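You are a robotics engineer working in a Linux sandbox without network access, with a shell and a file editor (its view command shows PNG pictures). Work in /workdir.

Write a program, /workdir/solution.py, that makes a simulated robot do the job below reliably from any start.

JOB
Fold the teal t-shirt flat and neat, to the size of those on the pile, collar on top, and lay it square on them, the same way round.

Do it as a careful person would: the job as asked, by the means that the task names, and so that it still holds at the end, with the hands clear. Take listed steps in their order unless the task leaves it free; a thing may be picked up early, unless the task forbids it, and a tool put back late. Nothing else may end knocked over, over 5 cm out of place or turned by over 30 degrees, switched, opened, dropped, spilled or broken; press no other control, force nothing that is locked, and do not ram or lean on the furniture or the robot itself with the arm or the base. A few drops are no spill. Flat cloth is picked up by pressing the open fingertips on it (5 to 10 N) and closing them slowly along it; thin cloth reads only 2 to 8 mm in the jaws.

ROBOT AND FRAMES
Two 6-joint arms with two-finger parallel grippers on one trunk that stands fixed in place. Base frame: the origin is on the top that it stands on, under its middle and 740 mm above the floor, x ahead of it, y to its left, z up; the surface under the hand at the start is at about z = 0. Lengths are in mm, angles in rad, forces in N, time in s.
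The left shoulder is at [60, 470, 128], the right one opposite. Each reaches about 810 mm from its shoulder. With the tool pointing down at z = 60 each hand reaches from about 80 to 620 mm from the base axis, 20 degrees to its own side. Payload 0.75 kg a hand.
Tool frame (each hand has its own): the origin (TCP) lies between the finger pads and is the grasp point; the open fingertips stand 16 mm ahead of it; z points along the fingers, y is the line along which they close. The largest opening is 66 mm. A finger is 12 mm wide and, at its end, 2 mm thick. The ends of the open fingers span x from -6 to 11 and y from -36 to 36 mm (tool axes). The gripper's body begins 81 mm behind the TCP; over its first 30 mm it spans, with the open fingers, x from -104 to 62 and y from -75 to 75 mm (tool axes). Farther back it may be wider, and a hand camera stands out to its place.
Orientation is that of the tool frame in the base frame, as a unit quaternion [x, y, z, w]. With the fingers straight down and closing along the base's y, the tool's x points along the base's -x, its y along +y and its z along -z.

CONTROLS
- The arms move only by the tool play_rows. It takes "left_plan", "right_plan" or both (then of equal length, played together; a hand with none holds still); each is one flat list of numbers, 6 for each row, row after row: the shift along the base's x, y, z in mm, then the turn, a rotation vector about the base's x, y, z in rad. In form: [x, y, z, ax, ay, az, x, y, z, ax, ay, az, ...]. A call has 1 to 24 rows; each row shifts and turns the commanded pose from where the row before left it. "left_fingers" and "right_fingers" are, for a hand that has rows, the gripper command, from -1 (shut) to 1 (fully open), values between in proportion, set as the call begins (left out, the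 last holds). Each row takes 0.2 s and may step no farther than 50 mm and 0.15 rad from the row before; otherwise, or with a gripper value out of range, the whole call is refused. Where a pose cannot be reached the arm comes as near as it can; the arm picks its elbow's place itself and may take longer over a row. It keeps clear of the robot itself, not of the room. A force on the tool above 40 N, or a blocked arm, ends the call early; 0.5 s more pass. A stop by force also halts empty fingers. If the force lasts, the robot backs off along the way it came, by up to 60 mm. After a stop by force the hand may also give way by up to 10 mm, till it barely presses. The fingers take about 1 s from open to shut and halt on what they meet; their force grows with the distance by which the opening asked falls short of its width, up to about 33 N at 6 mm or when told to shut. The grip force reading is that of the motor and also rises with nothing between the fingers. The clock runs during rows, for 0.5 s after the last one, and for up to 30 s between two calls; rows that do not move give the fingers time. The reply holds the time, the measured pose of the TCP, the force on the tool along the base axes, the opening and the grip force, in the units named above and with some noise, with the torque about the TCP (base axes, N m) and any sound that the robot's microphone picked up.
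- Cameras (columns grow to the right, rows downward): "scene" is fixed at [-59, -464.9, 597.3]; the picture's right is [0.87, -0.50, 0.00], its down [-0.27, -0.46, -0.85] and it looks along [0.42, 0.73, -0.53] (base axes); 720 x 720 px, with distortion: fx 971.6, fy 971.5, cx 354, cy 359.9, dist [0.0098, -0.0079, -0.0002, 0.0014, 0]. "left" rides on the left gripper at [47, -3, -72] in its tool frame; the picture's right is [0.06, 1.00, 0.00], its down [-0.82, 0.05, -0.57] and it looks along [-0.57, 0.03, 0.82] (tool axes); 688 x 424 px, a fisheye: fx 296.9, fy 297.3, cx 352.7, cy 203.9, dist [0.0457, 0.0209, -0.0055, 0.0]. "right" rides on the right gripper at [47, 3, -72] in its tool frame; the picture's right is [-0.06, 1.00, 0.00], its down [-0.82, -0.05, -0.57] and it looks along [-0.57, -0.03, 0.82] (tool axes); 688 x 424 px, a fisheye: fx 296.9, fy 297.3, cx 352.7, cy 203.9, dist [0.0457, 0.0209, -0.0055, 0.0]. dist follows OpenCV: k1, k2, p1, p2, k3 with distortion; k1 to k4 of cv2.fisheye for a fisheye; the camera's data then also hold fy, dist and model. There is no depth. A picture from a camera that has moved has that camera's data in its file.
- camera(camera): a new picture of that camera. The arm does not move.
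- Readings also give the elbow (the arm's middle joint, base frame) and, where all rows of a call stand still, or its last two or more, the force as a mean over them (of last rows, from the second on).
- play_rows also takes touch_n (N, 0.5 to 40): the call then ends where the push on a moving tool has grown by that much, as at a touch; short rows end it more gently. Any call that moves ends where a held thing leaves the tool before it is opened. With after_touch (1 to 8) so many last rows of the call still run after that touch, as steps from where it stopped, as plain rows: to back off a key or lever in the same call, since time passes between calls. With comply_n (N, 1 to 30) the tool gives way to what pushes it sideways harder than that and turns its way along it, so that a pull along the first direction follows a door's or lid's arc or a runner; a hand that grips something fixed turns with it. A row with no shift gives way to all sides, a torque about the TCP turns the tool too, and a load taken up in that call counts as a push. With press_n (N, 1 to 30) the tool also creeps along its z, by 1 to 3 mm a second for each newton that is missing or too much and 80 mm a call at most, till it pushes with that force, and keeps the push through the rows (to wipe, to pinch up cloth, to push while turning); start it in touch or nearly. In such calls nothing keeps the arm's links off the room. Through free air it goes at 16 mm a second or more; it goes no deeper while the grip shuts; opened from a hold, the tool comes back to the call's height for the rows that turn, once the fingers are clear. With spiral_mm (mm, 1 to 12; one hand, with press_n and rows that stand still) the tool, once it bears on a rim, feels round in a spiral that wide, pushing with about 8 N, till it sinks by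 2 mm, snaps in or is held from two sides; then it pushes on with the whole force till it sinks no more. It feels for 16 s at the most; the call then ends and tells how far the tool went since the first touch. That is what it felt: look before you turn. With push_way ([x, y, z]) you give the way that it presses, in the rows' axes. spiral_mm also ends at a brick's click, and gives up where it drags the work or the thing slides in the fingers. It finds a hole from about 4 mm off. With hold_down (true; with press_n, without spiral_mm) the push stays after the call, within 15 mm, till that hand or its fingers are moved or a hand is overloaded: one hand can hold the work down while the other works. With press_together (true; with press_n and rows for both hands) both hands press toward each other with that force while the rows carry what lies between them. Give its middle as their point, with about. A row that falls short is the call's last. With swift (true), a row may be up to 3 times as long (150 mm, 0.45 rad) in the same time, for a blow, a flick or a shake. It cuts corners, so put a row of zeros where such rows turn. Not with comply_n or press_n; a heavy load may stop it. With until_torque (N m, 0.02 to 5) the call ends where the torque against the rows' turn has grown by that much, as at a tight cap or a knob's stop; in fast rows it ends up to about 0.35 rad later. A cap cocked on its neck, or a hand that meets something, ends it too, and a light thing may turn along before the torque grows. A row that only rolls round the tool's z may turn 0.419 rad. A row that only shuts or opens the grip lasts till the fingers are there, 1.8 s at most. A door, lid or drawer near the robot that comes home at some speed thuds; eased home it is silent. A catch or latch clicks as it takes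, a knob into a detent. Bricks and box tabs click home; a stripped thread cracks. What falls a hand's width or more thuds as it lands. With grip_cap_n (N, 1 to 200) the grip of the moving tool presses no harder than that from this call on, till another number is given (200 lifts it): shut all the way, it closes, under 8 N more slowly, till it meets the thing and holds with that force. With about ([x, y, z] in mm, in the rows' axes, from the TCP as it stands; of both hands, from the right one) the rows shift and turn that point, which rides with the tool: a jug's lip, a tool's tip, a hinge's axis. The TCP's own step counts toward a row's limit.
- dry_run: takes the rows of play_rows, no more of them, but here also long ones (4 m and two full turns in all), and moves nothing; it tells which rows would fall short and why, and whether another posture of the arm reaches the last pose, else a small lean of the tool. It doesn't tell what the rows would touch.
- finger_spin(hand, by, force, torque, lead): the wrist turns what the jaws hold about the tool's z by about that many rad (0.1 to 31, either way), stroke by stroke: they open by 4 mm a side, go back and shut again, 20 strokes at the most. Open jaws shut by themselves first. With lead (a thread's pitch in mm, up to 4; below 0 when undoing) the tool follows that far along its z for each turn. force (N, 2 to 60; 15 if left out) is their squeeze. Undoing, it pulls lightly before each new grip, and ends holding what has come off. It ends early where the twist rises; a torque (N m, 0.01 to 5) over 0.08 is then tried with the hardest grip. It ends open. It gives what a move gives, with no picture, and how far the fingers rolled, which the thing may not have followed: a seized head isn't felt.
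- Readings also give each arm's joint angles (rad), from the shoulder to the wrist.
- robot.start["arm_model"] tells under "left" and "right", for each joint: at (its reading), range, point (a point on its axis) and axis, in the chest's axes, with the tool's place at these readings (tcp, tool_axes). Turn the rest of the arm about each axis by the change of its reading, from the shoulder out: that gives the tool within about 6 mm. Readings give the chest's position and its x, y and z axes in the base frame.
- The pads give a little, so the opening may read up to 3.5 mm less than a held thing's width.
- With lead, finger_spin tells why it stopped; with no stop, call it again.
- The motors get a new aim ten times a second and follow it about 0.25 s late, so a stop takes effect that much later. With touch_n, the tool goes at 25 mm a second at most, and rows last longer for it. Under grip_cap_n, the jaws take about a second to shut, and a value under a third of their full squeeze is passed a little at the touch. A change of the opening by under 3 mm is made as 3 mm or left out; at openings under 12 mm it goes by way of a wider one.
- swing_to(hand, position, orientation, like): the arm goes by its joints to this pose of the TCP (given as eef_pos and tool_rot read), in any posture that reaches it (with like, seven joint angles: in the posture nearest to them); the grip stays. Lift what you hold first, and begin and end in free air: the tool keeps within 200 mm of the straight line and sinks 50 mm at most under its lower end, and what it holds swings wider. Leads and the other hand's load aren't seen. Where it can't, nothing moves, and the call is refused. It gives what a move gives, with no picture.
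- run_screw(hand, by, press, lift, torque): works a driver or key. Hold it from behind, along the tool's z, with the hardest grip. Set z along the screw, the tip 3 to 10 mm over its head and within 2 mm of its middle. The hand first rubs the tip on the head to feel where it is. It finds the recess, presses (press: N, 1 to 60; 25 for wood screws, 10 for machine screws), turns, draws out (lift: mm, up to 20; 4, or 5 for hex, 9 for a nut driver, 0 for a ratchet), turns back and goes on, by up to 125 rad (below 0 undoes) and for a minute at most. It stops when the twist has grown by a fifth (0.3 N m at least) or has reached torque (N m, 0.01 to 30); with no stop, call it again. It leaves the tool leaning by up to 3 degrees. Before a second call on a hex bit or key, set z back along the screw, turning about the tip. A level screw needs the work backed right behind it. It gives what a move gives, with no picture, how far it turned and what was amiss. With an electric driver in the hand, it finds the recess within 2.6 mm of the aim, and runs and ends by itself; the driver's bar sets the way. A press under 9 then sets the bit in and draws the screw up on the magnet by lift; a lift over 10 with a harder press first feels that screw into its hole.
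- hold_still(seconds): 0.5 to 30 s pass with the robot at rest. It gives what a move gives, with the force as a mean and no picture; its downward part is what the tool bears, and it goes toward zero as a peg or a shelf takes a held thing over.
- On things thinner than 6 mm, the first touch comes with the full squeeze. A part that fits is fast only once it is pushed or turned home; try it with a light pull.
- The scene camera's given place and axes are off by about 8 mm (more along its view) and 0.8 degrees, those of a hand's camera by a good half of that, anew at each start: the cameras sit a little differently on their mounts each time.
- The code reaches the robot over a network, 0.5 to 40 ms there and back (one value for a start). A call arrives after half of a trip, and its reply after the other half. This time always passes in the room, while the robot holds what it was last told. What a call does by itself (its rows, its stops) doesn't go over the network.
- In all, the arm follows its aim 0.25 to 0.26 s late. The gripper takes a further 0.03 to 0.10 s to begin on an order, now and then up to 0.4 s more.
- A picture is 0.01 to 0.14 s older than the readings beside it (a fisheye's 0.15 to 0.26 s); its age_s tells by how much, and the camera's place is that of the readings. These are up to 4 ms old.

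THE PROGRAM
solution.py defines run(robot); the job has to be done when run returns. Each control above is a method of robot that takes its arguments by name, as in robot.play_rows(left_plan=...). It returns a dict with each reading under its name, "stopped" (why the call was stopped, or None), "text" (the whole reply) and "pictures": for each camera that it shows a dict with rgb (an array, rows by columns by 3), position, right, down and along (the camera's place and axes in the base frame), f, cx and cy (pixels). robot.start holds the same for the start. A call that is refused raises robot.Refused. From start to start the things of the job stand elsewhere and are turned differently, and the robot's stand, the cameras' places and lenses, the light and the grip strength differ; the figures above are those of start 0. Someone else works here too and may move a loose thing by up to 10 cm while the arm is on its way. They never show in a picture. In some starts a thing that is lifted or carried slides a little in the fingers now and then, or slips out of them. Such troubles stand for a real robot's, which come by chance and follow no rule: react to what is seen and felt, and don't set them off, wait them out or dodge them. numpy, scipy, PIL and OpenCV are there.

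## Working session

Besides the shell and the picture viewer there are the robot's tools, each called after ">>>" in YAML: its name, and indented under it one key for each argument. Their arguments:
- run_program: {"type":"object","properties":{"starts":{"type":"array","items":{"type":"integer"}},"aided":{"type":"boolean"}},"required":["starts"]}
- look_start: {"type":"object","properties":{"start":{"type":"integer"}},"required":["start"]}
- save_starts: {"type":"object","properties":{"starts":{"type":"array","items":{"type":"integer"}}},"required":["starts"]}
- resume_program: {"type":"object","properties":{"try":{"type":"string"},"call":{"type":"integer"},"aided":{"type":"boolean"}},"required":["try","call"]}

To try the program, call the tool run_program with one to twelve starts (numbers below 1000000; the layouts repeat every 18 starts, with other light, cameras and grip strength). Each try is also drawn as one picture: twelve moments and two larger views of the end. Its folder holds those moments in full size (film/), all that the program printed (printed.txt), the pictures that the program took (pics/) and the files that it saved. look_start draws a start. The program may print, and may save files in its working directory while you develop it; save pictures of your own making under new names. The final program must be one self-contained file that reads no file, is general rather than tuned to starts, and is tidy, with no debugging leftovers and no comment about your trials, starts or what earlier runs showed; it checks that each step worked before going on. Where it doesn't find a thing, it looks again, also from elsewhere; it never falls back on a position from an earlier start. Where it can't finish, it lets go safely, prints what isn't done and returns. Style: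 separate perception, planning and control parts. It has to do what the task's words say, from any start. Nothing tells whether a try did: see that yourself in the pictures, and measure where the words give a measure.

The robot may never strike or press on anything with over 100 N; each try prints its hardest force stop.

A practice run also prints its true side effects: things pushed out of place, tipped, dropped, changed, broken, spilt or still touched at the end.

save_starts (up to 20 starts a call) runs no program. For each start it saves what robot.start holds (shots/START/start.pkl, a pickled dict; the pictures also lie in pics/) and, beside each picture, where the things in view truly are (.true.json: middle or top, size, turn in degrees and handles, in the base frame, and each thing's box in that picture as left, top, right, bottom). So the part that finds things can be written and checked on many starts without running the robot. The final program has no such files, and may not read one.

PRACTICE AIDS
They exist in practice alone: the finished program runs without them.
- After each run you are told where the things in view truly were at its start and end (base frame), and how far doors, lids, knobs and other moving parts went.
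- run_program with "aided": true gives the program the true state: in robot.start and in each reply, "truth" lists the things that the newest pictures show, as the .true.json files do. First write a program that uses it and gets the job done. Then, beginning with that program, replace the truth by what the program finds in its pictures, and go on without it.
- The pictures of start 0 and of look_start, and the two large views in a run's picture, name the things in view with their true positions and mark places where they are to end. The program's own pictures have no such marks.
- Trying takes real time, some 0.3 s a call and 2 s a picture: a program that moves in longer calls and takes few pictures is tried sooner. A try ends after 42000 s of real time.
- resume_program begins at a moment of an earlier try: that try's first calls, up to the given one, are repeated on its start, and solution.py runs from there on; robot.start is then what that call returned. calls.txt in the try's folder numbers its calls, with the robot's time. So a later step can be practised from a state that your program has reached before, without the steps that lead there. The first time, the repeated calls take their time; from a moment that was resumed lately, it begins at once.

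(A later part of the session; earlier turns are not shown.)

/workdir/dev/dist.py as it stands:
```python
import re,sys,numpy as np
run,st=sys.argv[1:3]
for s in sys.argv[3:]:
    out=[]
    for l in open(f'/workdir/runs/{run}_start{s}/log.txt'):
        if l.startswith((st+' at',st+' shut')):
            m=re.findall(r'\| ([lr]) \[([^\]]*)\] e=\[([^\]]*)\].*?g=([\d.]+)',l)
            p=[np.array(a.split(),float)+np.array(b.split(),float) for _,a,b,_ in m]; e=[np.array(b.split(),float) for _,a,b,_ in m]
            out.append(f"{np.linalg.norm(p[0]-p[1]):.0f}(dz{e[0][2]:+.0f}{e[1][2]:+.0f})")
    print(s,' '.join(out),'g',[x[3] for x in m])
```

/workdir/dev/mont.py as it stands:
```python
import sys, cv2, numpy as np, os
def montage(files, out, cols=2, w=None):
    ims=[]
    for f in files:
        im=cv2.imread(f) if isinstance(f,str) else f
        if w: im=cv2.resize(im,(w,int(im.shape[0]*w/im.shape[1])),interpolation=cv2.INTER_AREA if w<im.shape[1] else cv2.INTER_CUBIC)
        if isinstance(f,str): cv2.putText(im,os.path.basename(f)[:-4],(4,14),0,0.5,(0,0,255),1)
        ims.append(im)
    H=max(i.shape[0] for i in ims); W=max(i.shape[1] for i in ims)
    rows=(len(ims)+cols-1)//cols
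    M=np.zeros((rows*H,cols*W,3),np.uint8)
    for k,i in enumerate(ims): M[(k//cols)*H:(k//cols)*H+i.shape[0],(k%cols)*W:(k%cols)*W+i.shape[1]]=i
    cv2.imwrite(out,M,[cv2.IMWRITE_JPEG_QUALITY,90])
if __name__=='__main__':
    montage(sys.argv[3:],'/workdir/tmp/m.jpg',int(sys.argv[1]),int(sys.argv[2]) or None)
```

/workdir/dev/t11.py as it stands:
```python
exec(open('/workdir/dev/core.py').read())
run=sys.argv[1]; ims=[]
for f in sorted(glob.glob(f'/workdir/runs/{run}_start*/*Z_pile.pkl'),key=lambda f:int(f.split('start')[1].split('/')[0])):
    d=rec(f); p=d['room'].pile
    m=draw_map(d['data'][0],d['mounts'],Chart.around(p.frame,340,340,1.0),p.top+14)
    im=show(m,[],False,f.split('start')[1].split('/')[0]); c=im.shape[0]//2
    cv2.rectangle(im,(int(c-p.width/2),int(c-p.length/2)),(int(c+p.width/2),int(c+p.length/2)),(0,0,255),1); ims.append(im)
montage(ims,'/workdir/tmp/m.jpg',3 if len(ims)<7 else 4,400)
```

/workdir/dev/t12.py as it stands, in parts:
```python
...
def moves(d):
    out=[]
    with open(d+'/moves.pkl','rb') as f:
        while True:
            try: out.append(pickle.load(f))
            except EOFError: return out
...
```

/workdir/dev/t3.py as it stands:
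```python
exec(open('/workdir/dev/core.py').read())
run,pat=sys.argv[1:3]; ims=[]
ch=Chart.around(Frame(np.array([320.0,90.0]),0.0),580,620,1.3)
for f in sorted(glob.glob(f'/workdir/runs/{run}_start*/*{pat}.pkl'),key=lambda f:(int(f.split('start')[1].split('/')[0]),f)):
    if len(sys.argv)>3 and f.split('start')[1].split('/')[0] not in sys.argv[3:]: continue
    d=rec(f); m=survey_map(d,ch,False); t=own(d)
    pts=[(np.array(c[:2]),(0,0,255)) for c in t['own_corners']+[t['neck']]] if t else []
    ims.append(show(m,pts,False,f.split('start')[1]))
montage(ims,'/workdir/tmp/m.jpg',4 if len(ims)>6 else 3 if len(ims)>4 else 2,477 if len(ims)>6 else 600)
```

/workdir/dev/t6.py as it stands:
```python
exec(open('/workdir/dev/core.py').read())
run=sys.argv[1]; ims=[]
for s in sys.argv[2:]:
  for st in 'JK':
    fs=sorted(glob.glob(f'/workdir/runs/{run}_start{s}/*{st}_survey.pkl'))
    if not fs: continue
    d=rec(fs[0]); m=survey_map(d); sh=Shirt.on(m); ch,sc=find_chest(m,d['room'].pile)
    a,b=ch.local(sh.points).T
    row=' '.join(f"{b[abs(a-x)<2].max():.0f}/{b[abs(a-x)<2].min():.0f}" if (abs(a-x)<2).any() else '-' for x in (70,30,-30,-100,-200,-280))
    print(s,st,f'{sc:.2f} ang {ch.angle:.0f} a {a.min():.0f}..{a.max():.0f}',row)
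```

>>> run_program:
  starts: [0,1,2,4,6,7,9,11,3,13,5,16]
  aided: true

```text
start 0: the program ran to its end; ended at 237 s after 131 calls; force stops 0; side effects: none; picture: runs/010_start0/film.png
truly, at the start (base frame, mm): teal t-shirt middle [312.0, 22.0, 24.0], its own corners (two of the hem, then the upper outer ends) [[281.0, 36.0, 1.0], [272.0, 12.0, 1.0], [329.0, -67.0, 1.0], [214.0, 90.0, 1.0]], the middle of its top edge [322.0, 68.0, 1.0], 25% lying open; folded teal t-shirt middle [137.0, -228.0, 49.0]; folded teal t-shirt middle [143.0, -226.0, 29.0]; folded teal t-shirt middle [135.0, -223.0, 9.0]; lint roller middle [503.0, 508.0, 25.0], turned -78.0 degrees
truly, at the end (base frame, mm): teal t-shirt middle [125.0, -229.0, 70.0], its own corners (two of the hem, then the upper outer ends) [[190.0, -138.0, 68.0], [230.0, -259.0, 66.0], [176.0, -180.0, 69.0], [182.0, -256.0, 74.0]], the middle of its top edge [222.0, -182.0, 61.0], 27% lying open; folded teal t-shirt middle [135.0, -230.0, 46.0]; folded teal t-shirt middle [142.0, -227.0, 27.0]; lint roller middle [503.0, 508.0, 25.0], turned -78.0 degrees; sticky notes middle [565.0, -501.0, 5.0], turned -95.0 degrees

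start 1: the program ran to its end; ended at 238 s after 130 calls; force stops 0; side effects: none; picture: runs/010_start1/film.png
truly, at the start (base frame, mm): teal t-shirt middle [338.0, 93.0, 20.0], its own corners (two of the hem, then the upper outer ends) [[315.0, 118.0, -3.0], [298.0, 100.0, -3.0], [320.0, 5.0, -4.0], [275.0, 194.0, -4.0]], the middle of its top edge [366.0, 133.0, -3.0], 25% lying open; folded teal t-shirt middle [158.0, -179.0, 44.0]; folded teal t-shirt middle [164.0, -180.0, 24.0]; folded teal t-shirt middle [157.0, -175.0, 5.0]; lint roller middle [554.0, 510.0, 21.0], turned -86.0 degrees
truly, at the end (base frame, mm): teal t-shirt middle [146.0, -190.0, 65.0], its own corners (two of the hem, then the upper outer ends) [[224.0, -106.0, 60.0], [248.0, -266.0, 58.0], [238.0, -213.0, 57.0], [178.0, -169.0, 59.0]], the middle of its top edge [251.0, -188.0, 57.0], 30% lying open; folded teal t-shirt middle [156.0, -180.0, 42.0]; folded teal t-shirt middle [163.0, -180.0, 23.0]; folded teal t-shirt middle [157.0, -175.0, 4.0]; lint roller middle [554.0, 510.0, 21.0], turned -86.0 degrees

start 2: the program ran to its end; ended at 231 s after 128 calls; force stops 0; side effects: none; picture: runs/010_start2/film.png
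truly, at the start (base frame, mm): teal t-shirt middle [220.0, 99.0, 19.0], its own corners (two of the hem, then the upper outer ends) [[187.0, 108.0, -5.0], [182.0, 83.0, -5.0], [250.0, 14.0, -5.0], [113.0, 152.0, -5.0]], the middle of its top edge [223.0, 147.0, -5.0], 25% lying open; folded teal t-shirt middle [119.0, -206.0, 43.0]; folded teal t-shirt middle [125.0, -204.0, 23.0]; folded teal t-shirt middle [117.0, -201.0, 3.0]; lint roller middle [466.0, 535.0, 19.0], turned -76.0 degrees
truly, at the end (base frame, mm): teal t-shirt middle [105.0, -211.0, 66.0], its own corners (two of the hem, then the upper outer ends) [[147.0, -140.0, 75.0], [207.0, -219.0, 66.0], [142.0, -162.0, 75.0], [143.0, -173.0, 73.0]], the middle of its top edge [208.0, -177.0, 55.0], 28% lying open; folded teal t-shirt middle [118.0, -206.0, 40.0]; folded teal t-shirt middle [124.0, -205.0, 21.0]; lint roller middle [466.0, 535.0, 19.0], turned -76.0 degrees; sticky notes middle [567.0, -470.0, -1.0], turned -93.0 degrees

start 4: the program ran to its end; ended at 228 s after 130 calls; force stops 0; side effects: none; picture: runs/010_start4/film.png
truly, at the start (base frame, mm): teal t-shirt middle [330.0, 46.0, 23.0], its own corners (two of the hem, then the upper outer ends) [[301.0, 64.0, -1.0], [290.0, 41.0, -1.0], [338.0, -44.0, -1.0], [241.0, 125.0, -1.0]], the middle of its top edge [346.0, 91.0, -1.0], 25% lying open; folded teal t-shirt middle [182.0, -222.0, 47.0]; folded teal t-shirt middle [188.0, -221.0, 27.0]; folded teal t-shirt middle [181.0, -217.0, 7.0]; lint roller middle [597.0, 482.0, 23.0], turned -91.0 degrees
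truly, at the end (base frame, mm): teal t-shirt middle [171.0, -219.0, 68.0], its own corners (two of the hem, then the upper outer ends) [[220.0, -131.0, 68.0], [266.0, -238.0, 63.0], [251.0, -203.0, 70.0], [197.0, -159.0, 79.0]], the middle of its top edge [290.0, -206.0, 59.0], 31% lying open; folded teal t-shirt middle [181.0, -223.0, 44.0]; folded teal t-shirt middle [188.0, -221.0, 25.0]; folded teal t-shirt middle [181.0, -217.0, 7.0]; sticky notes middle [448.0, -517.0, 3.0], turned -108.0 degrees; lint roller middle [597.0, 482.0, 23.0], turned -91.0 degrees

start 6: the program ran to its end; ended at 231 s after 128 calls; force stops 0; side effects: none; picture: runs/010_start6/film.png
truly, at the start (base frame, mm): teal t-shirt middle [305.0, 108.0, 24.0], its own corners (two of the hem, then the upper outer ends) [[279.0, 130.0, 1.0], [264.0, 109.0, 1.0], [297.0, 17.0, 0.0], [230.0, 200.0, 0.0]], the middle of its top edge [327.0, 150.0, 1.0], 25% lying open; lint roller middle [495.0, 583.0, 25.0], turned -81.0 degrees; folded teal t-shirt middle [103.0, -166.0, 48.0]; folded teal t-shirt middle [109.0, -166.0, 28.0]; folded teal t-shirt middle [102.0, -161.0, 9.0]
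truly, at the end (base frame, mm): teal t-shirt middle [91.0, -174.0, 70.0], its own corners (two of the hem, then the upper outer ends) [[173.0, -128.0, 67.0], [196.0, -274.0, 47.0], [167.0, -142.0, 72.0], [139.0, -183.0, 64.0]], the middle of its top edge [191.0, -158.0, 61.0], 28% lying open; folded teal t-shirt middle [102.0, -166.0, 47.0]; folded teal t-shirt middle [109.0, -166.0, 28.0]; folded teal t-shirt middle [102.0, -161.0, 9.0]; sticky notes middle [507.0, -427.0, 4.0], turned -98.0 degrees; lint roller middle [495.0, 583.0, 25.0], turned -81.0 degrees

start 7: the program ran to its end; ended at 234 s after 129 calls; force stops 0; side effects: none; picture: runs/010_start7/film.png
truly, at the start (base frame, mm): teal t-shirt middle [219.0, 73.0, 22.0], its own corners (two of the hem, then the upper outer ends) [[196.0, 98.0, -2.0], [179.0, 79.0, -2.0], [201.0, -16.0, -2.0], [156.0, 173.0, -2.0]], the middle of its top edge [247.0, 112.0, -2.0], 25% lying open; folded teal t-shirt middle [202.0, -238.0, 46.0]; folded teal t-shirt middle [208.0, -238.0, 26.0]; folded teal t-shirt middle [201.0, -233.0, 6.0]; lint roller middle [472.0, 559.0, 22.0], turned -78.0 degrees
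truly, at the end (base frame, mm): teal t-shirt middle [192.0, -248.0, 67.0], its own corners (two of the hem, then the upper outer ends) [[264.0, -190.0, 71.0], [300.0, -330.0, 45.0], [264.0, -218.0, 64.0], [236.0, -256.0, 65.0]], the middle of its top edge [296.0, -237.0, 58.0], 28% lying open; folded teal t-shirt middle [202.0, -239.0, 43.0]; folded teal t-shirt middle [208.0, -238.0, 24.0]; folded teal t-shirt middle [201.0, -233.0, 6.0]; lint roller middle [472.0, 559.0, 22.0], turned -78.0 degrees; sticky notes middle [534.0, -449.0, 2.0], turned -95.0 degrees

start 9: the program ran to its end; ended at 239 s after 131 calls; force stops 0; side effects: none; picture: runs/010_start9/film.png
truly, at the start (base frame, mm): teal t-shirt middle [335.0, 42.0, 25.0], its own corners (two of the hem, then the upper outer ends) [[303.0, 54.0, 1.0], [296.0, 30.0, 1.0], [359.0, -45.0, 1.0], [233.0, 103.0, 1.0]], the middle of its top edge [342.0, 89.0, 1.0], 25% lying open; folded teal t-shirt middle [85.0, -235.0, 49.0]; folded teal t-shirt middle [91.0, -238.0, 29.0]; folded teal t-shirt middle [87.0, -231.0, 9.0]
truly, at the end (base frame, mm): teal t-shirt middle [66.0, -245.0, 70.0], its own corners (two of the hem, then the upper outer ends) [[159.0, -247.0, 76.0], [130.0, -330.0, 65.0], [133.0, -237.0, 79.0], [87.0, -301.0, 72.0]], the middle of its top edge [167.0, -279.0, 61.0], 25% lying open; folded teal t-shirt middle [84.0, -236.0, 47.0]; folded teal t-shirt middle [90.0, -238.0, 27.0]; folded teal t-shirt middle [86.0, -231.0, 9.0]; sticky notes middle [442.0, -509.0, 5.0], turned -108.0 degrees; lint roller middle [595.0, 490.0, 25.0], turned -91.0 degrees

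start 11: the program ran to its end; ended at 235 s after 130 calls; force stops 0; side effects: none; picture: runs/010_start11/film.png
truly, at the start (base frame, mm): teal t-shirt middle [327.0, 42.0, 22.0], its own corners (two of the hem, then the upper outer ends) [[301.0, 64.0, -1.0], [286.0, 43.0, -1.0], [322.0, -48.0, -2.0], [250.0, 133.0, -2.0]], the middle of its top edge [349.0, 85.0, -1.0], 25% lying open; folded teal t-shirt middle [103.0, -193.0, 46.0]; folded teal t-shirt middle [109.0, -195.0, 26.0]; lint roller middle [592.0, 510.0, 23.0], turned -89.0 degrees; folded teal t-shirt middle [104.0, -188.0, 7.0]
truly, at the end (base frame, mm): teal t-shirt middle [93.0, -199.0, 66.0], its own corners (two of the hem, then the upper outer ends) [[201.0, -140.0, 63.0], [162.0, -304.0, 54.0], [162.0, -239.0, 62.0], [118.0, -230.0, 61.0]], the middle of its top edge [207.0, -212.0, 58.0], 31% lying open; folded teal t-shirt middle [102.0, -193.0, 43.0]; folded teal t-shirt middle [109.0, -195.0, 25.0]; folded teal t-shirt middle [104.0, -188.0, 6.0]; sticky notes middle [463.0, -492.0, 2.0], turned -106.0 degrees; lint roller middle [592.0, 510.0, 23.0], turned -89.0 degrees

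start 3: the program ran to its end; ended at 232 s after 131 calls; force stops 0; side effects: lab tee is still touched; picture: runs/010_start3/film.png
truly, at the start (base frame, mm): teal t-shirt middle [220.0, 106.0, 19.0], its own corners (two of the hem, then the upper outer ends) [[186.0, 105.0, -4.0], [188.0, 80.0, -4.0], [274.0, 33.0, -5.0], [102.0, 125.0, -5.0]], the middle of its top edge [209.0, 152.0, -4.0], 25% lying open; folded teal t-shirt middle [153.0, -257.0, 43.0]; folded teal t-shirt middle [159.0, -260.0, 23.0]; folded teal t-shirt middle [155.0, -252.0, 4.0]; lint roller middle [439.0, 562.0, 20.0], turned -75.0 degrees
truly, at the end (base frame, mm): teal t-shirt middle [141.0, -260.0, 64.0], its own corners (two of the hem, then the upper outer ends) [[241.0, -258.0, 65.0], [174.0, -360.0, 61.0], [208.0, -297.0, 60.0], [151.0, -284.0, 61.0]], the middle of its top edge [239.0, -310.0, 55.0], 29% lying open; folded teal t-shirt middle [151.0, -257.0, 41.0]; folded teal t-shirt middle [158.0, -260.0, 22.0]; folded teal t-shirt middle [155.0, -252.0, 3.0]; lint roller middle [439.0, 562.0, 20.0], turned -75.0 degrees; sticky notes middle [560.0, -441.0, -1.0], turned -92.0 degrees

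start 13: the program ran to its end; ended at 233 s after 129 calls; force stops 0; side effects: lab tee is still touched; picture: runs/010_start13/film.png
truly, at the start (base frame, mm): teal t-shirt middle [286.0, -5.0, 24.0], its own corners (two of the hem, then the upper outer ends) [[261.0, 18.0, 1.0], [245.0, -2.0, 1.0], [275.0, -95.0, 0.0], [215.0, 90.0, 0.0]], the middle of its top edge [310.0, 36.0, 1.0], 25% lying open; folded teal t-shirt middle [135.0, -244.0, 48.0]; folded teal t-shirt middle [141.0, -246.0, 28.0]; folded teal t-shirt middle [136.0, -239.0, 9.0]; sticky notes middle [394.0, -594.0, 4.0], turned -110.0 degrees; lint roller middle [591.0, 396.0, 25.0], turned -93.0 degrees
truly, at the end (base frame, mm): teal t-shirt middle [122.0, -256.0, 66.0], its own corners (two of the hem, then the upper outer ends) [[233.0, -207.0, 68.0], [185.0, -369.0, 30.0], [187.0, -322.0, 68.0], [154.0, -279.0, 63.0]], the middle of its top edge [224.0, -282.0, 61.0], 30% lying open; folded teal t-shirt middle [132.0, -244.0, 44.0]; folded teal t-shirt middle [140.0, -246.0, 26.0]; folded teal t-shirt middle [136.0, -239.0, 8.0]; lint roller middle [591.0, 396.0, 25.0], turned -93.0 degrees; sticky notes middle [394.0, -594.0, 4.0], turned -110.0 degrees

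start 5: the program ran to its end; ended at 236 s after 130 calls; force stops 0; side effects: none; picture: runs/010_start5/film.png
truly, at the start (base frame, mm): teal t-shirt middle [225.0, 177.0, 17.0], its own corners (two of the hem, then the upper outer ends) [[192.0, 184.0, -6.0], [188.0, 159.0, -6.0], [261.0, 93.0, -7.0], [116.0, 224.0, -7.0]], the middle of its top edge [226.0, 224.0, -7.0], 25% lying open; sticky notes middle [551.0, -374.0, -3.0], turned -94.0 degrees; lint roller middle [471.0, 633.0, 18.0], turned -77.0 degrees; folded teal t-shirt middle [213.0, -156.0, 41.0]; folded teal t-shirt middle [218.0, -153.0, 21.0]; folded teal t-shirt middle [210.0, -153.0, 2.0]
truly, at the end (base frame, mm): teal t-shirt middle [203.0, -162.0, 64.0], its own corners (two of the hem, then the upper outer ends) [[253.0, -50.0, 56.0], [277.0, -141.0, 59.0], [249.0, -121.0, 70.0], [233.0, -125.0, 56.0]], the middle of its top edge [288.0, -95.0, 53.0], 27% lying open; folded teal t-shirt middle [212.0, -157.0, 39.0]; folded teal t-shirt middle [218.0, -154.0, 20.0]; folded teal t-shirt middle [210.0, -153.0, 1.0]; sticky notes middle [551.0, -374.0, -3.0], turned -94.0 degrees

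start 16: the program ran to its end; ended at 223 s after 128 calls; force stops 0; side effects: none; picture: runs/010_start16/film.png
truly, at the start (base frame, mm): teal t-shirt middle [266.0, 68.0, 23.0], its own corners (two of the hem, then the upper outer ends) [[236.0, 85.0, -1.0], [225.0, 62.0, -1.0], [275.0, -22.0, -1.0], [175.0, 145.0, -1.0]], the middle of its top edge [280.0, 113.0, -1.0], 25% lying open; folded teal t-shirt middle [154.0, -261.0, 47.0]; folded teal t-shirt middle [160.0, -263.0, 27.0]; folded teal t-shirt middle [154.0, -257.0, 7.0]; lint roller middle [551.0, 468.0, 24.0], turned -86.0 degrees
truly, at the end (base frame, mm): teal t-shirt middle [145.0, -268.0, 69.0], its own corners (two of the hem, then the upper outer ends) [[222.0, -233.0, 74.0], [213.0, -349.0, 63.0], [222.0, -290.0, 61.0], [195.0, -260.0, 68.0]], the middle of its top edge [254.0, -302.0, 59.0], 29% lying open; folded teal t-shirt middle [151.0, -262.0, 44.0]; folded teal t-shirt middle [159.0, -264.0, 25.0]; folded teal t-shirt middle [154.0, -257.0, 7.0]; lint roller middle [551.0, 468.0, 24.0], turned -86.0 degrees; sticky notes middle [487.0, -540.0, 3.0], turned -103.0 degrees
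```

```bash
cd /workdir/dev; python3 t11.py 010; for s in 0 1 2 4 6 7 9 11 3 13 5 16; do echo -n "$s "; grep -h final ../runs/010_start$s/log.txt; done; python3 dist.py 010 K 0 1 2 4 6 7 9 11 3 13 5 16; python3 dist.py 010 J 0 1 2 4 6 7 9 11 3 13 5 16
```

```text
0 final [-3.4 -0.1] 1.2887769440519676 214.22867784406657 196.53551237560856
1 final [-5.5 -9.8] 1.2207789127838815 219.41894261306243 215.26930914647025
2 final [-4.4  2.2] 0.8654187593250455 217.38390943541492 216.2221515236644
4 final [ 1.2 -5. ] 48.02997116207797 243.66462219904056 268.6698562045392
6 final [-5.9 -5.3] -0.20722171367257225 220.197124839131 211.31337148390486
7 final [ -5.8 -12.2] -2.655151654785321 220.50088099783605 215.22864065225275
9 final [ -5.6 -14.1] -5.702129810147472 221.42052174611757 198.75972718808927
11 final [-0.  -8.6] -3.3536262035203137 224.30185626982444 218.80747754050935
3 final [-0.2 -8.7] -3.354806453686095 214.10383010274086 217.19120277430574
13 final [ -5.2 -16.4] -5.1192146239942 219.36477161515933 221.85345247477466
5 final [-1.4  2.3] 0.3326678017121125 217.2948928038665 197.01989427908137
16 final [-0.9 -7.7] 0.40601146118020637 222.8602739109982 220.0865835630671
0 124(dz+5+3) 128(dz-12+0) 133(dz-5+1) 131(dz-1-2) g ['5.5', '5.9']
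1 122(dz+3+2) 124(dz-9+1) 131(dz-6+2) 128(dz-2-0) g ['6.3', '6.3']
2 118(dz+6+1) 121(dz-12+1) 127(dz-5-0) 126(dz+0-2) g ['6.0', '6.2']
4 138(dz+4+2) 140(dz-14+1) 145(dz-5-0) 144(dz-0-0) g ['4.5', '5.3']
6 134(dz+1+3) 139(dz-12+0) 145(dz+9-0) 140(dz+1+1) g ['6.1', '6.1']
7 119(dz+3+1) 119(dz-17+1) 130(dz+0-0) 124(dz+5+1) g ['6.6', '5.5']
9 100(dz+3+3) 99(dz-9+1) 111(dz-4-2) 108(dz+2-2) g ['6.5', '6.5']
11 136(dz+1+2) 141(dz-6-0) 150(dz-2-4) 139(dz+3+3) g ['6.5', '4.8']
3 157(dz+2+4) 160(dz-20+0) 167(dz+3-0) 164(dz-1+0) g ['6.3', '6.7']
13 125(dz-0+1) 127(dz-16+2) 136(dz-4-2) 132(dz-2-1) g ['6.4', '6.0']
5 102(dz+6+1) 103(dz-11+2) 109(dz-0+4) 108(dz+4-3) g ['6.1', '6.9']
16 145(dz+2-0) 147(dz-20+0) 156(dz-2+0) 155(dz-0-2) g ['6.8', '5.7']
0 400(dz+0+1) 413(dz-12-7) 413(dz-1-0) 414(dz-1-0) 414(dz-0+0) g ['3.0', '3.3']
1 395(dz+1+1) 410(dz-17-6) 407(dz-2+1) 411(dz+3-6) 411(dz-0-1) g ['2.1', '3.4']
2 386(dz+1+1) 400(dz-13-5) 399(dz+9-0) 404(dz+3-6) 402(dz+0+2) g ['3.5', '4.9']
4 406(dz+4+1) 417(dz-14-8) 418(dz-3-2) 421(dz+1+0) 421(dz-1+0) g ['2.5', '3.4']
6 405(dz+1+2) 419(dz-11-7) 418(dz-5-0) 421(dz-1-3) 419(dz-0+5) g ['4.1', '3.2']
7 404(dz+5-2) 419(dz-15-6) 420(dz-2+0) 421(dz+2-5) 421(dz-2+2) g ['2.6', '5.5']
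9 401(dz+1+0) 413(dz-14-9) 416(dz+0-1) 417(dz-0-4) 416(dz-9+0) g ['3.2', '3.2']
11 396(dz+1+2) 410(dz-16-8) 409(dz+3-3) 413(dz-0-1) 413(dz+0+2) g ['3.8', '3.6']
3 391(dz+1+0) 405(dz+0-8) 404(dz-2+1) 406(dz-2-1) 405(dz-0-0) g ['4.1', '4.1']
13 401(dz+5+2) 416(dz-9-7) 413(dz-2-1) 418(dz-2-4) 418(dz-1+1) g ['2.8', '3.2']
5 398(dz+1+2) 409(dz-16-6) 411(dz+7-0) 413(dz-4+1) 412(dz-1-0) g ['3.1', '3.6']
16 402(dz+3+0) 412(dz-16-6) 414(dz+3-6) 416(dz-1+1) 416(dz-0-1) g ['3.8', '3.4']
```

View /workdir/tmp/m.jpg

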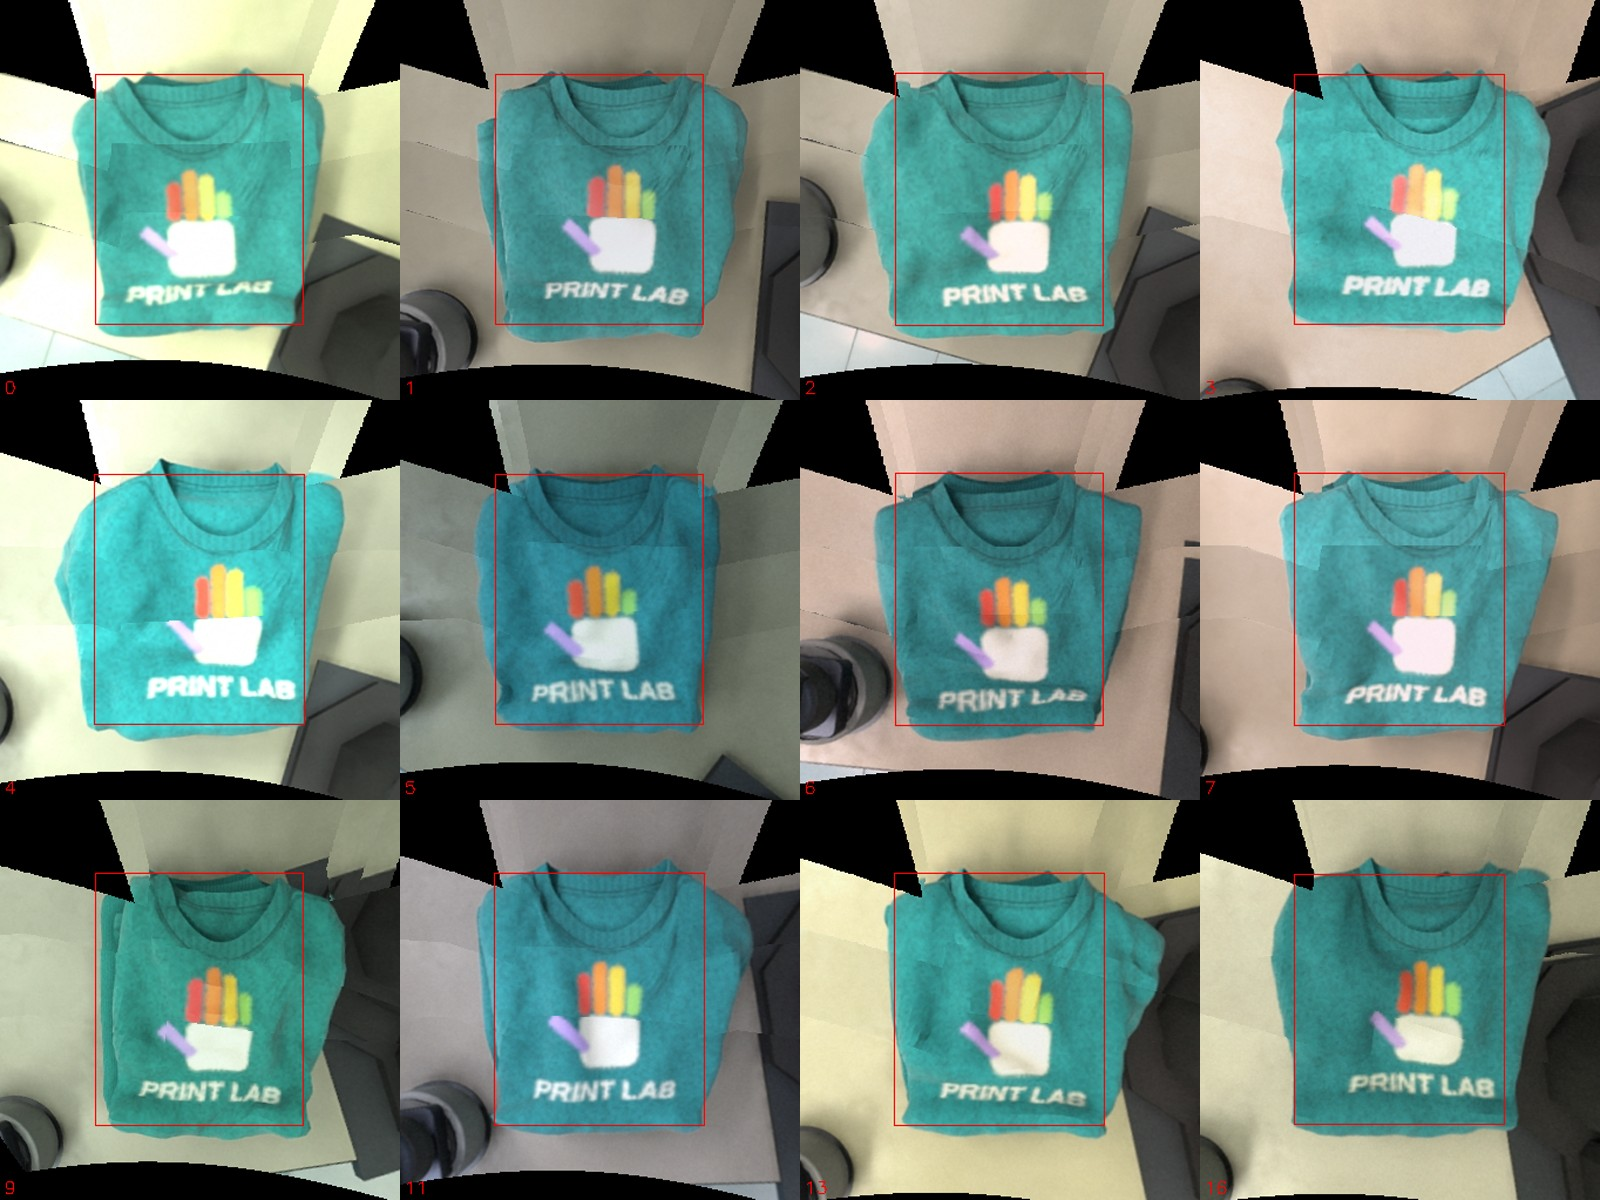

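```bash
cd /workdir/dev && python3 t6.py 010 0 1 2 4 6 7 9 11 3 13 5 16 | grep K; python3 t3.py 010 K_survey; cp ../tmp/m.jpg ../tmp/m1.jpg; python3 - <<'EOF'
exec(open('/workdir/dev/core.py').read())
fs=[sorted(glob.glob(f'/workdir/runs/010_start{s}/*K_scene*.jpg'))[0] for s in (0,1,2,3,4,5,6,7,9,11,13,16)]
montage(fs,'/workdir/tmp/m.jpg',4,450)
EOF
```

```text
0 K 1.03 ang 6 a -330..109 74/-78 76/-77 80/-79 83/-74 84/-69 88/-73
1 K 1.08 ang 8 a -332..108 82/-76 86/-74 90/-74 96/-70 102/-66 107/-67
2 K 1.01 ang 6 a -329..107 99/-74 93/-76 108/-73 111/-72 110/-70 108/-67
4 K 1.05 ang 8 a -329..110 94/-70 100/-66 106/-62 110/-62 114/-62 113/-61
6 K 1.05 ang 4 a -328..109 91/-66 92/-65 88/-69 91/-70 88/-75 85/-77
7 K 1.02 ang 7 a -332..112 102/-72 97/-69 98/-68 102/-67 101/-69 96/-65
9 K 1.08 ang 8 a -330..110 70/-80 74/-80 80/-90 86/-74 88/-68 81/-69
11 K 1.05 ang 10 a -331..111 75/-86 78/-83 84/-79 94/-77 100/-69 104/-67
3 K 1.04 ang 5 a -332..109 93/-80 95/-78 98/-75 100/-75 97/-72 86/-75
13 K 1.06 ang 6 a -332..106 81/-76 84/-75 88/-77 93/-76 98/-73 98/-73
5 K 1.08 ang 10 a -330..113 77/-88 82/-85 88/-81 94/-76 96/-73 92/-71
16 K 1.06 ang 6 a -329..109 96/-70 100/-67 102/-67 107/-68 108/-69 108/-69
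```

View /workdir/tmp/m1.jpg

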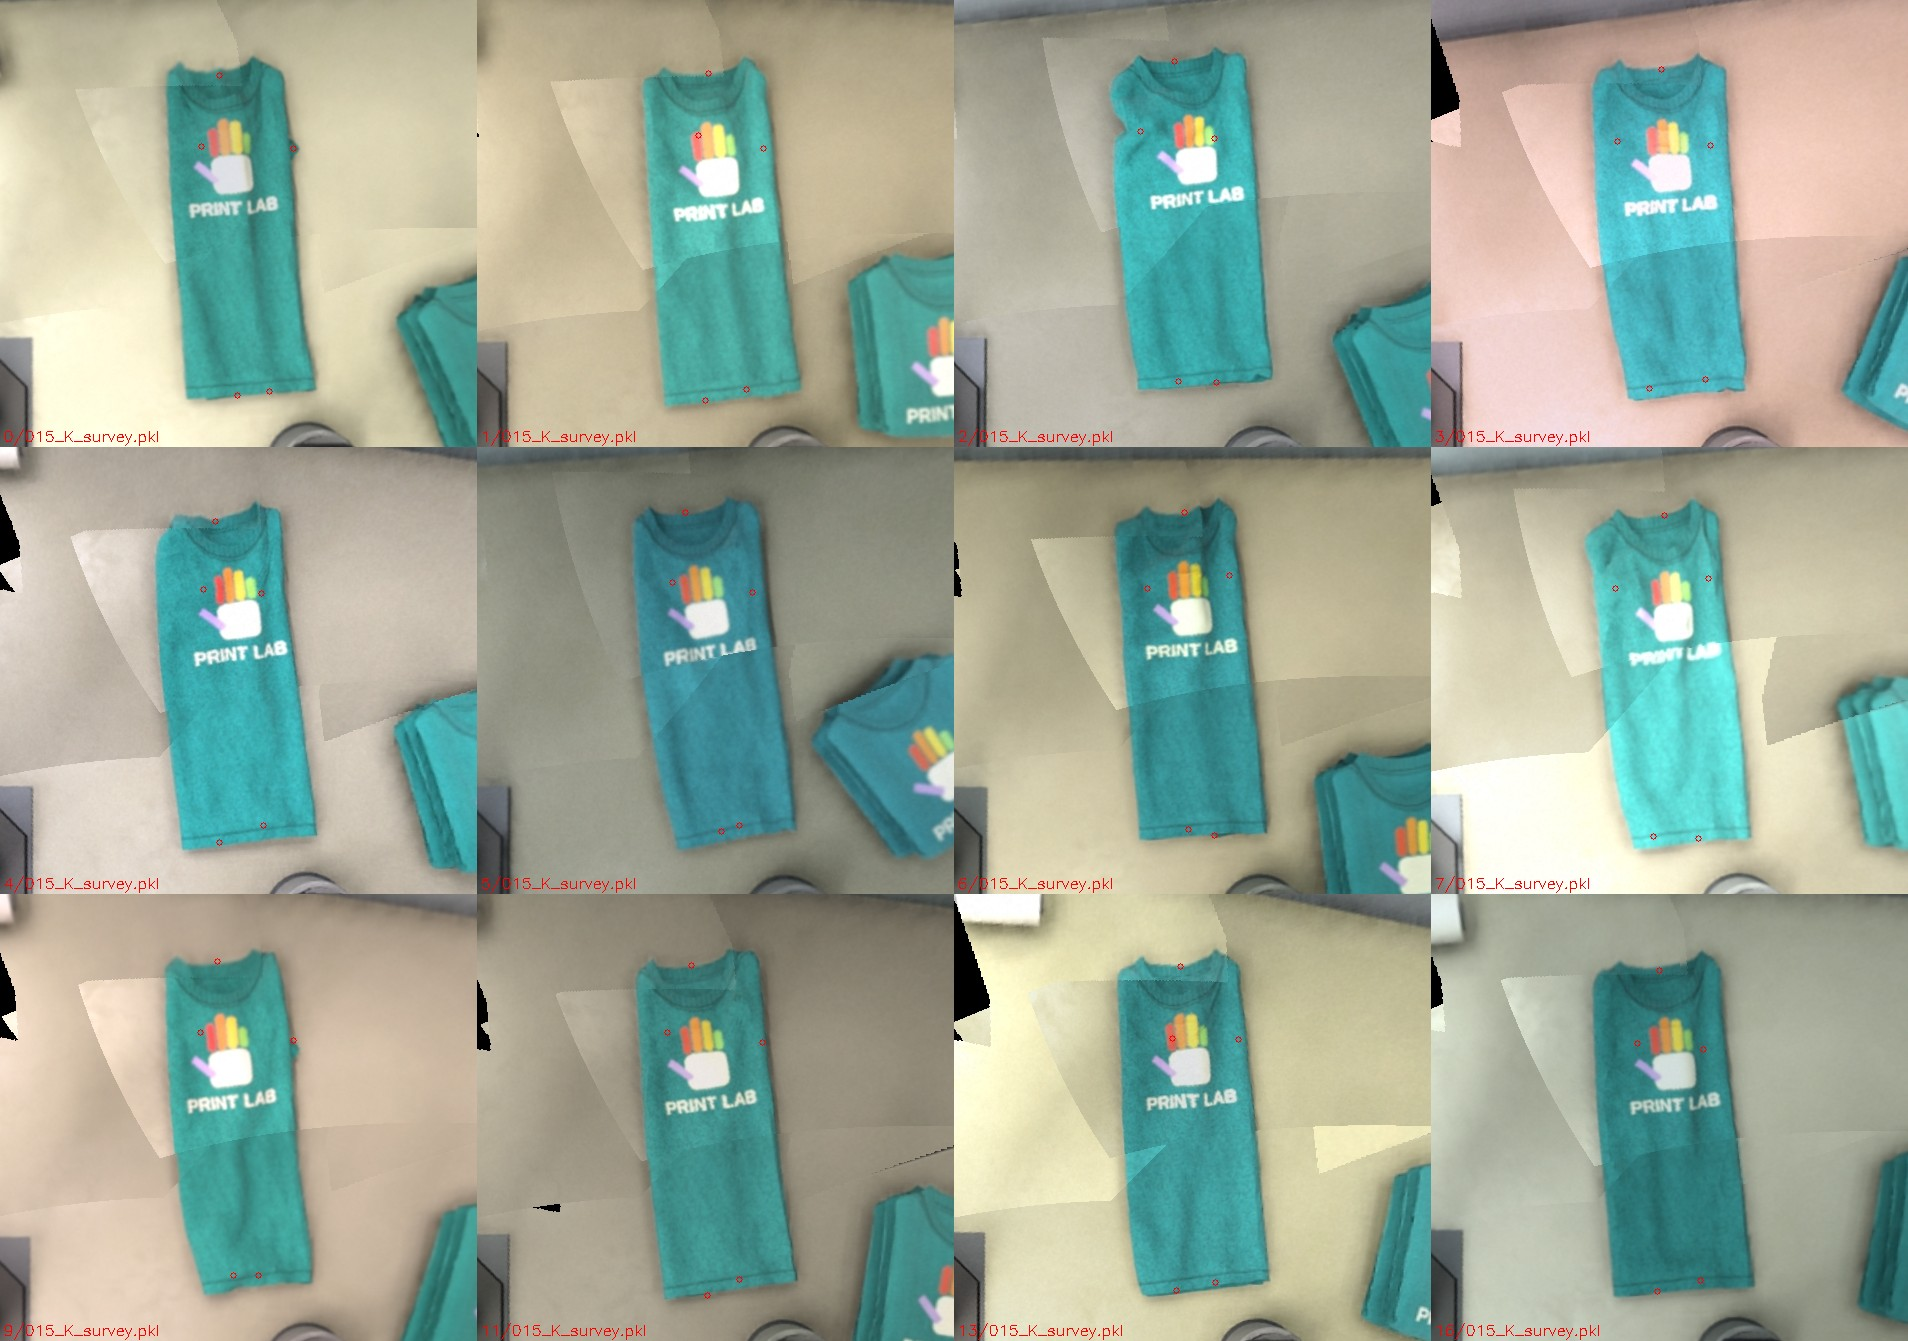

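View /workdir/tmp/m.jpg

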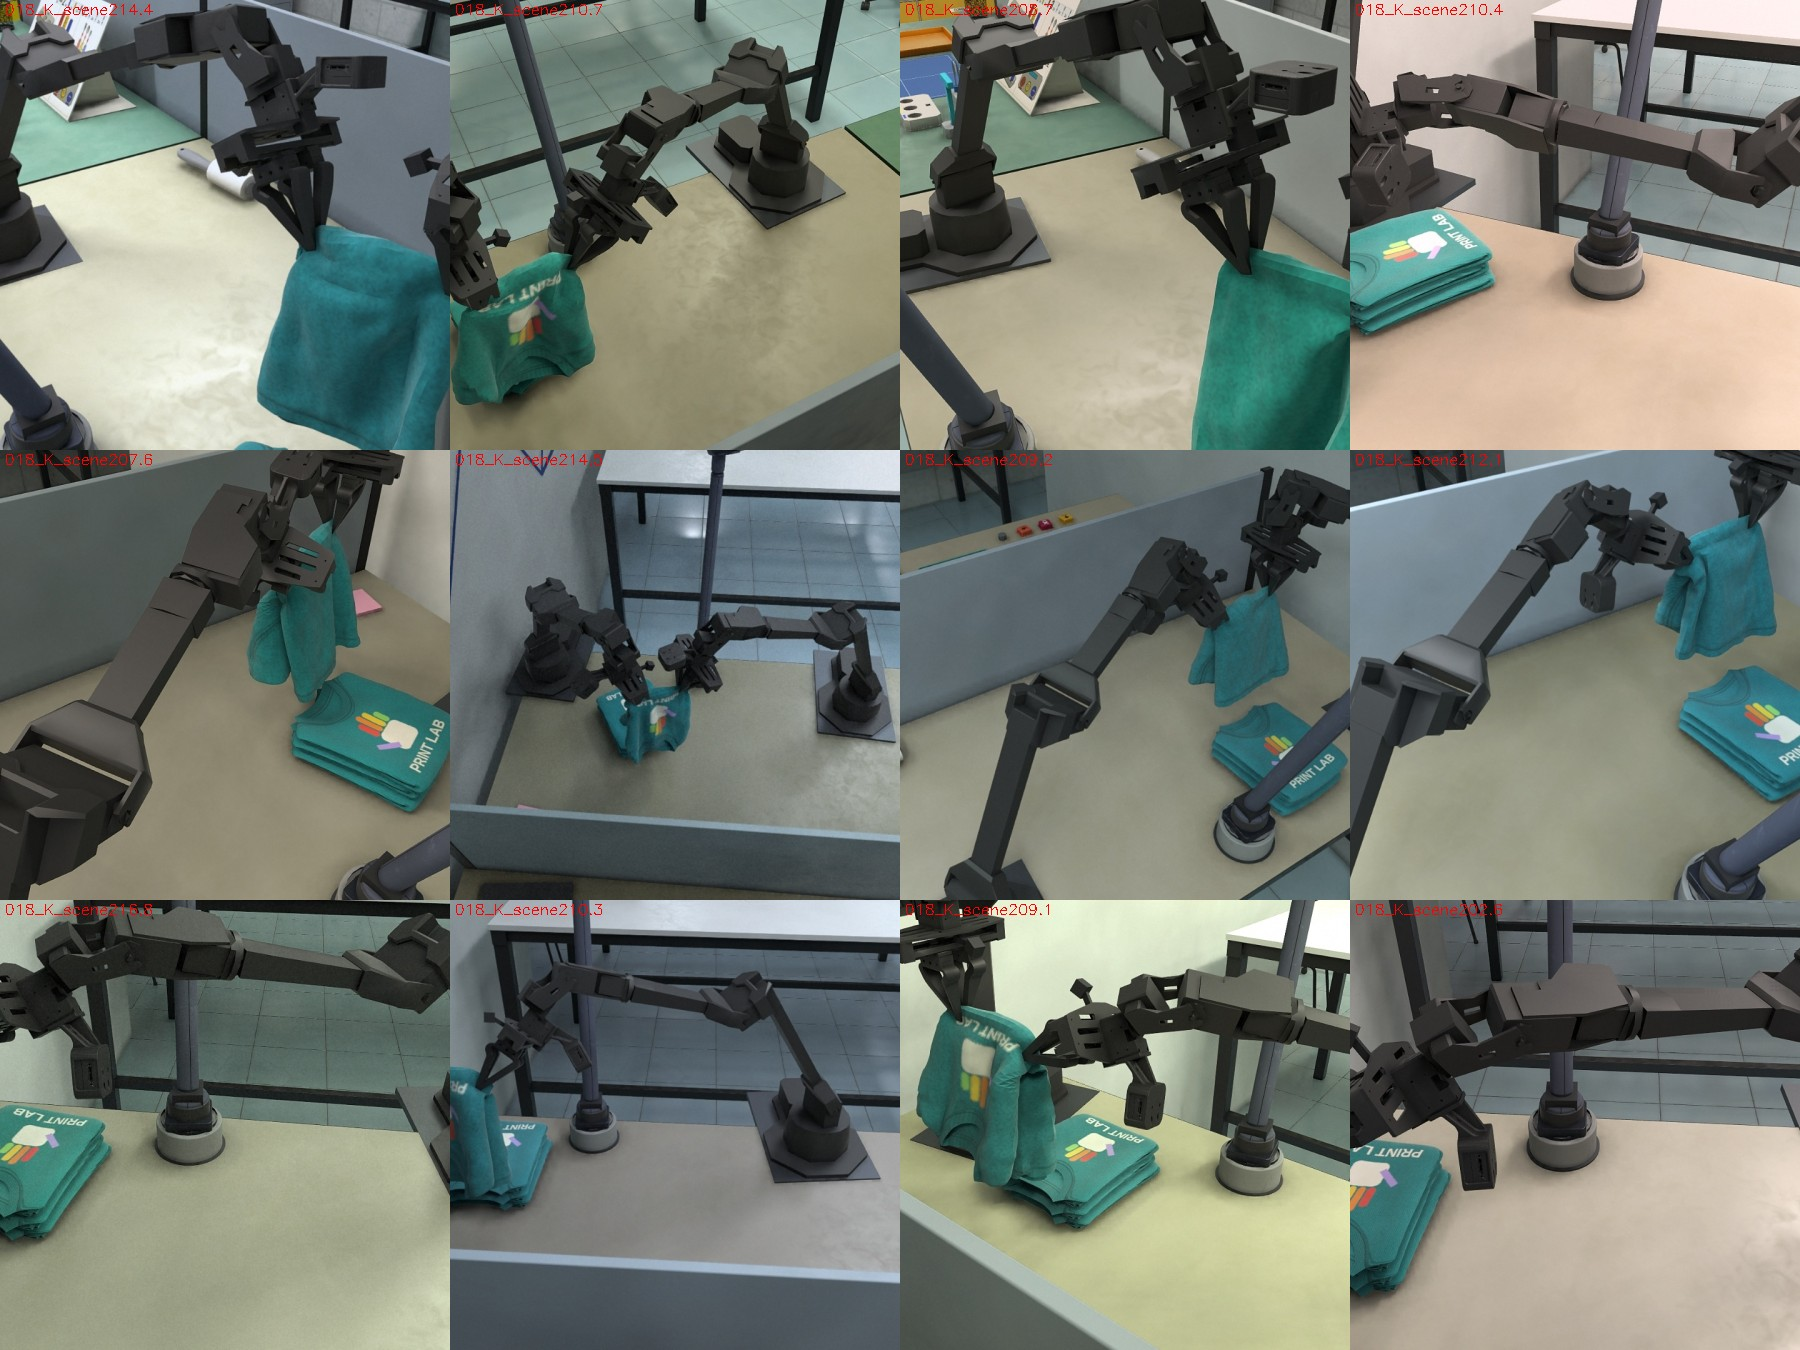

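```bash
cd /workdir/dev
cat > t16.py <<'EOF'
exec(open('/workdir/dev/t12.py').read().split("def twists")[0])
run,s,st,h=sys.argv[1:5]
mv=moves(f'/workdir/runs/{run}_start{s}'); cmd=np.array(mv[0][2][h+'_eef_pos']); last=cmd.copy()
for stage,k,r in mv[1:]:
    p=np.array(r[h+'_eef_pos'])
    if h+'_plan' in k:
        rows=np.reshape(k[h+'_plan'],(-1,6)); d=rows[:,:3].sum(0); cmd=cmd+d
        if stage==st: print(r['t'],len(rows),'press' if 'press_n' in k else '','asked',d,'got-asked',p-last-d,'meas-cmd',p-cmd,[ (a[:22],str(b)[:60]) for a,b in r.items() if 'reach' in a or 'short' in a])
    last=p
EOF
python3 t16.py 010 13 K left
```

```text
175.0 20  asked [-369.4  118.5  293.7] got-asked [ 5.1 -5.6 16.7] meas-cmd [  3.4  -3.3 -36.6] []
178.0 10  asked [141.2 112.4 -17.3] got-asked [-3.   3.8  5. ] meas-cmd [  0.4   0.5 -31.6] []
180.9 10  asked [  96.1 -174.   -25.1] got-asked [ 1.8  4.7 -6.1] meas-cmd [  2.2   5.3 -37.7] []
190.0 21  asked [ -80.3   55.6 -265.4] got-asked [-1.5 -1.2  7.9] meas-cmd [  0.7   4.  -29.7] []
191.3 3  asked [  2.    4.6 -45. ] got-asked [-2.1 -0.6 -0.6] meas-cmd [ -1.4   3.5 -30.4] []
192.2 2  asked [  2.4   0.8 -17.4] got-asked [ 0.  -1.2  0.7] meas-cmd [ -1.4   2.3 -29.7] []
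193.8 5 press asked [0. 0. 0.] got-asked [  1.6  -1.4 -11. ] meas-cmd [  0.2   0.9 -40.7] []
200.3 6 press asked [0. 0. 0.] got-asked [-0.7 -0.6 -0.1] meas-cmd [ -0.5   0.3 -40.8] []
201.3 2  asked [-0.5 -0.4 35. ] got-asked [ -3.7   4.9 -15.1] meas-cmd [ -4.2   5.2 -55.9] []
206.8 24  asked [  27.3 -249.3  260.6] got-asked [ 4.4 -1.9  0.8] meas-cmd [  0.2   3.3 -55.1] []
208.4 5  asked [ -28.5 -108.3    4.5] got-asked [-3.  -1.  -2.5] meas-cmd [ -2.7   2.3 -57.6] []
209.1 1  asked [-1.4  2.9  1.7] got-asked [  1.4  -6.5 -16. ] meas-cmd [ -1.3  -4.2 -73.6] []
213.1 17  asked [-190.2   39.3 -173.1] got-asked [-1.2  6.3 23.2] meas-cmd [ -2.5   2.1 -50.4] []
214.0 2  asked [  1.2  -6.3 -23.2] got-asked [ 0.1  2.8 -4.1] meas-cmd [ -2.4   4.9 -54.5] []
215.6 4  asked [-31.7   3.9 -24.2] got-asked [  5.4  -0.8 -11.8] meas-cmd [  3.    4.  -66.3] []
216.6 2  asked [-5.4  0.8 11.8] got-asked [ 0.2  0.5 -2.5] meas-cmd [  3.2   4.5 -68.7] []
218.0 1  asked [0. 0. 0.] got-asked [-1.5  0.7 -0.3] meas-cmd [  1.7   5.2 -69. ] []
219.4 4  asked [-4.6 13.9 70.7] got-asked [-1.5 -2.3 -3. ] meas-cmd [  0.2   2.8 -72. ] []
```

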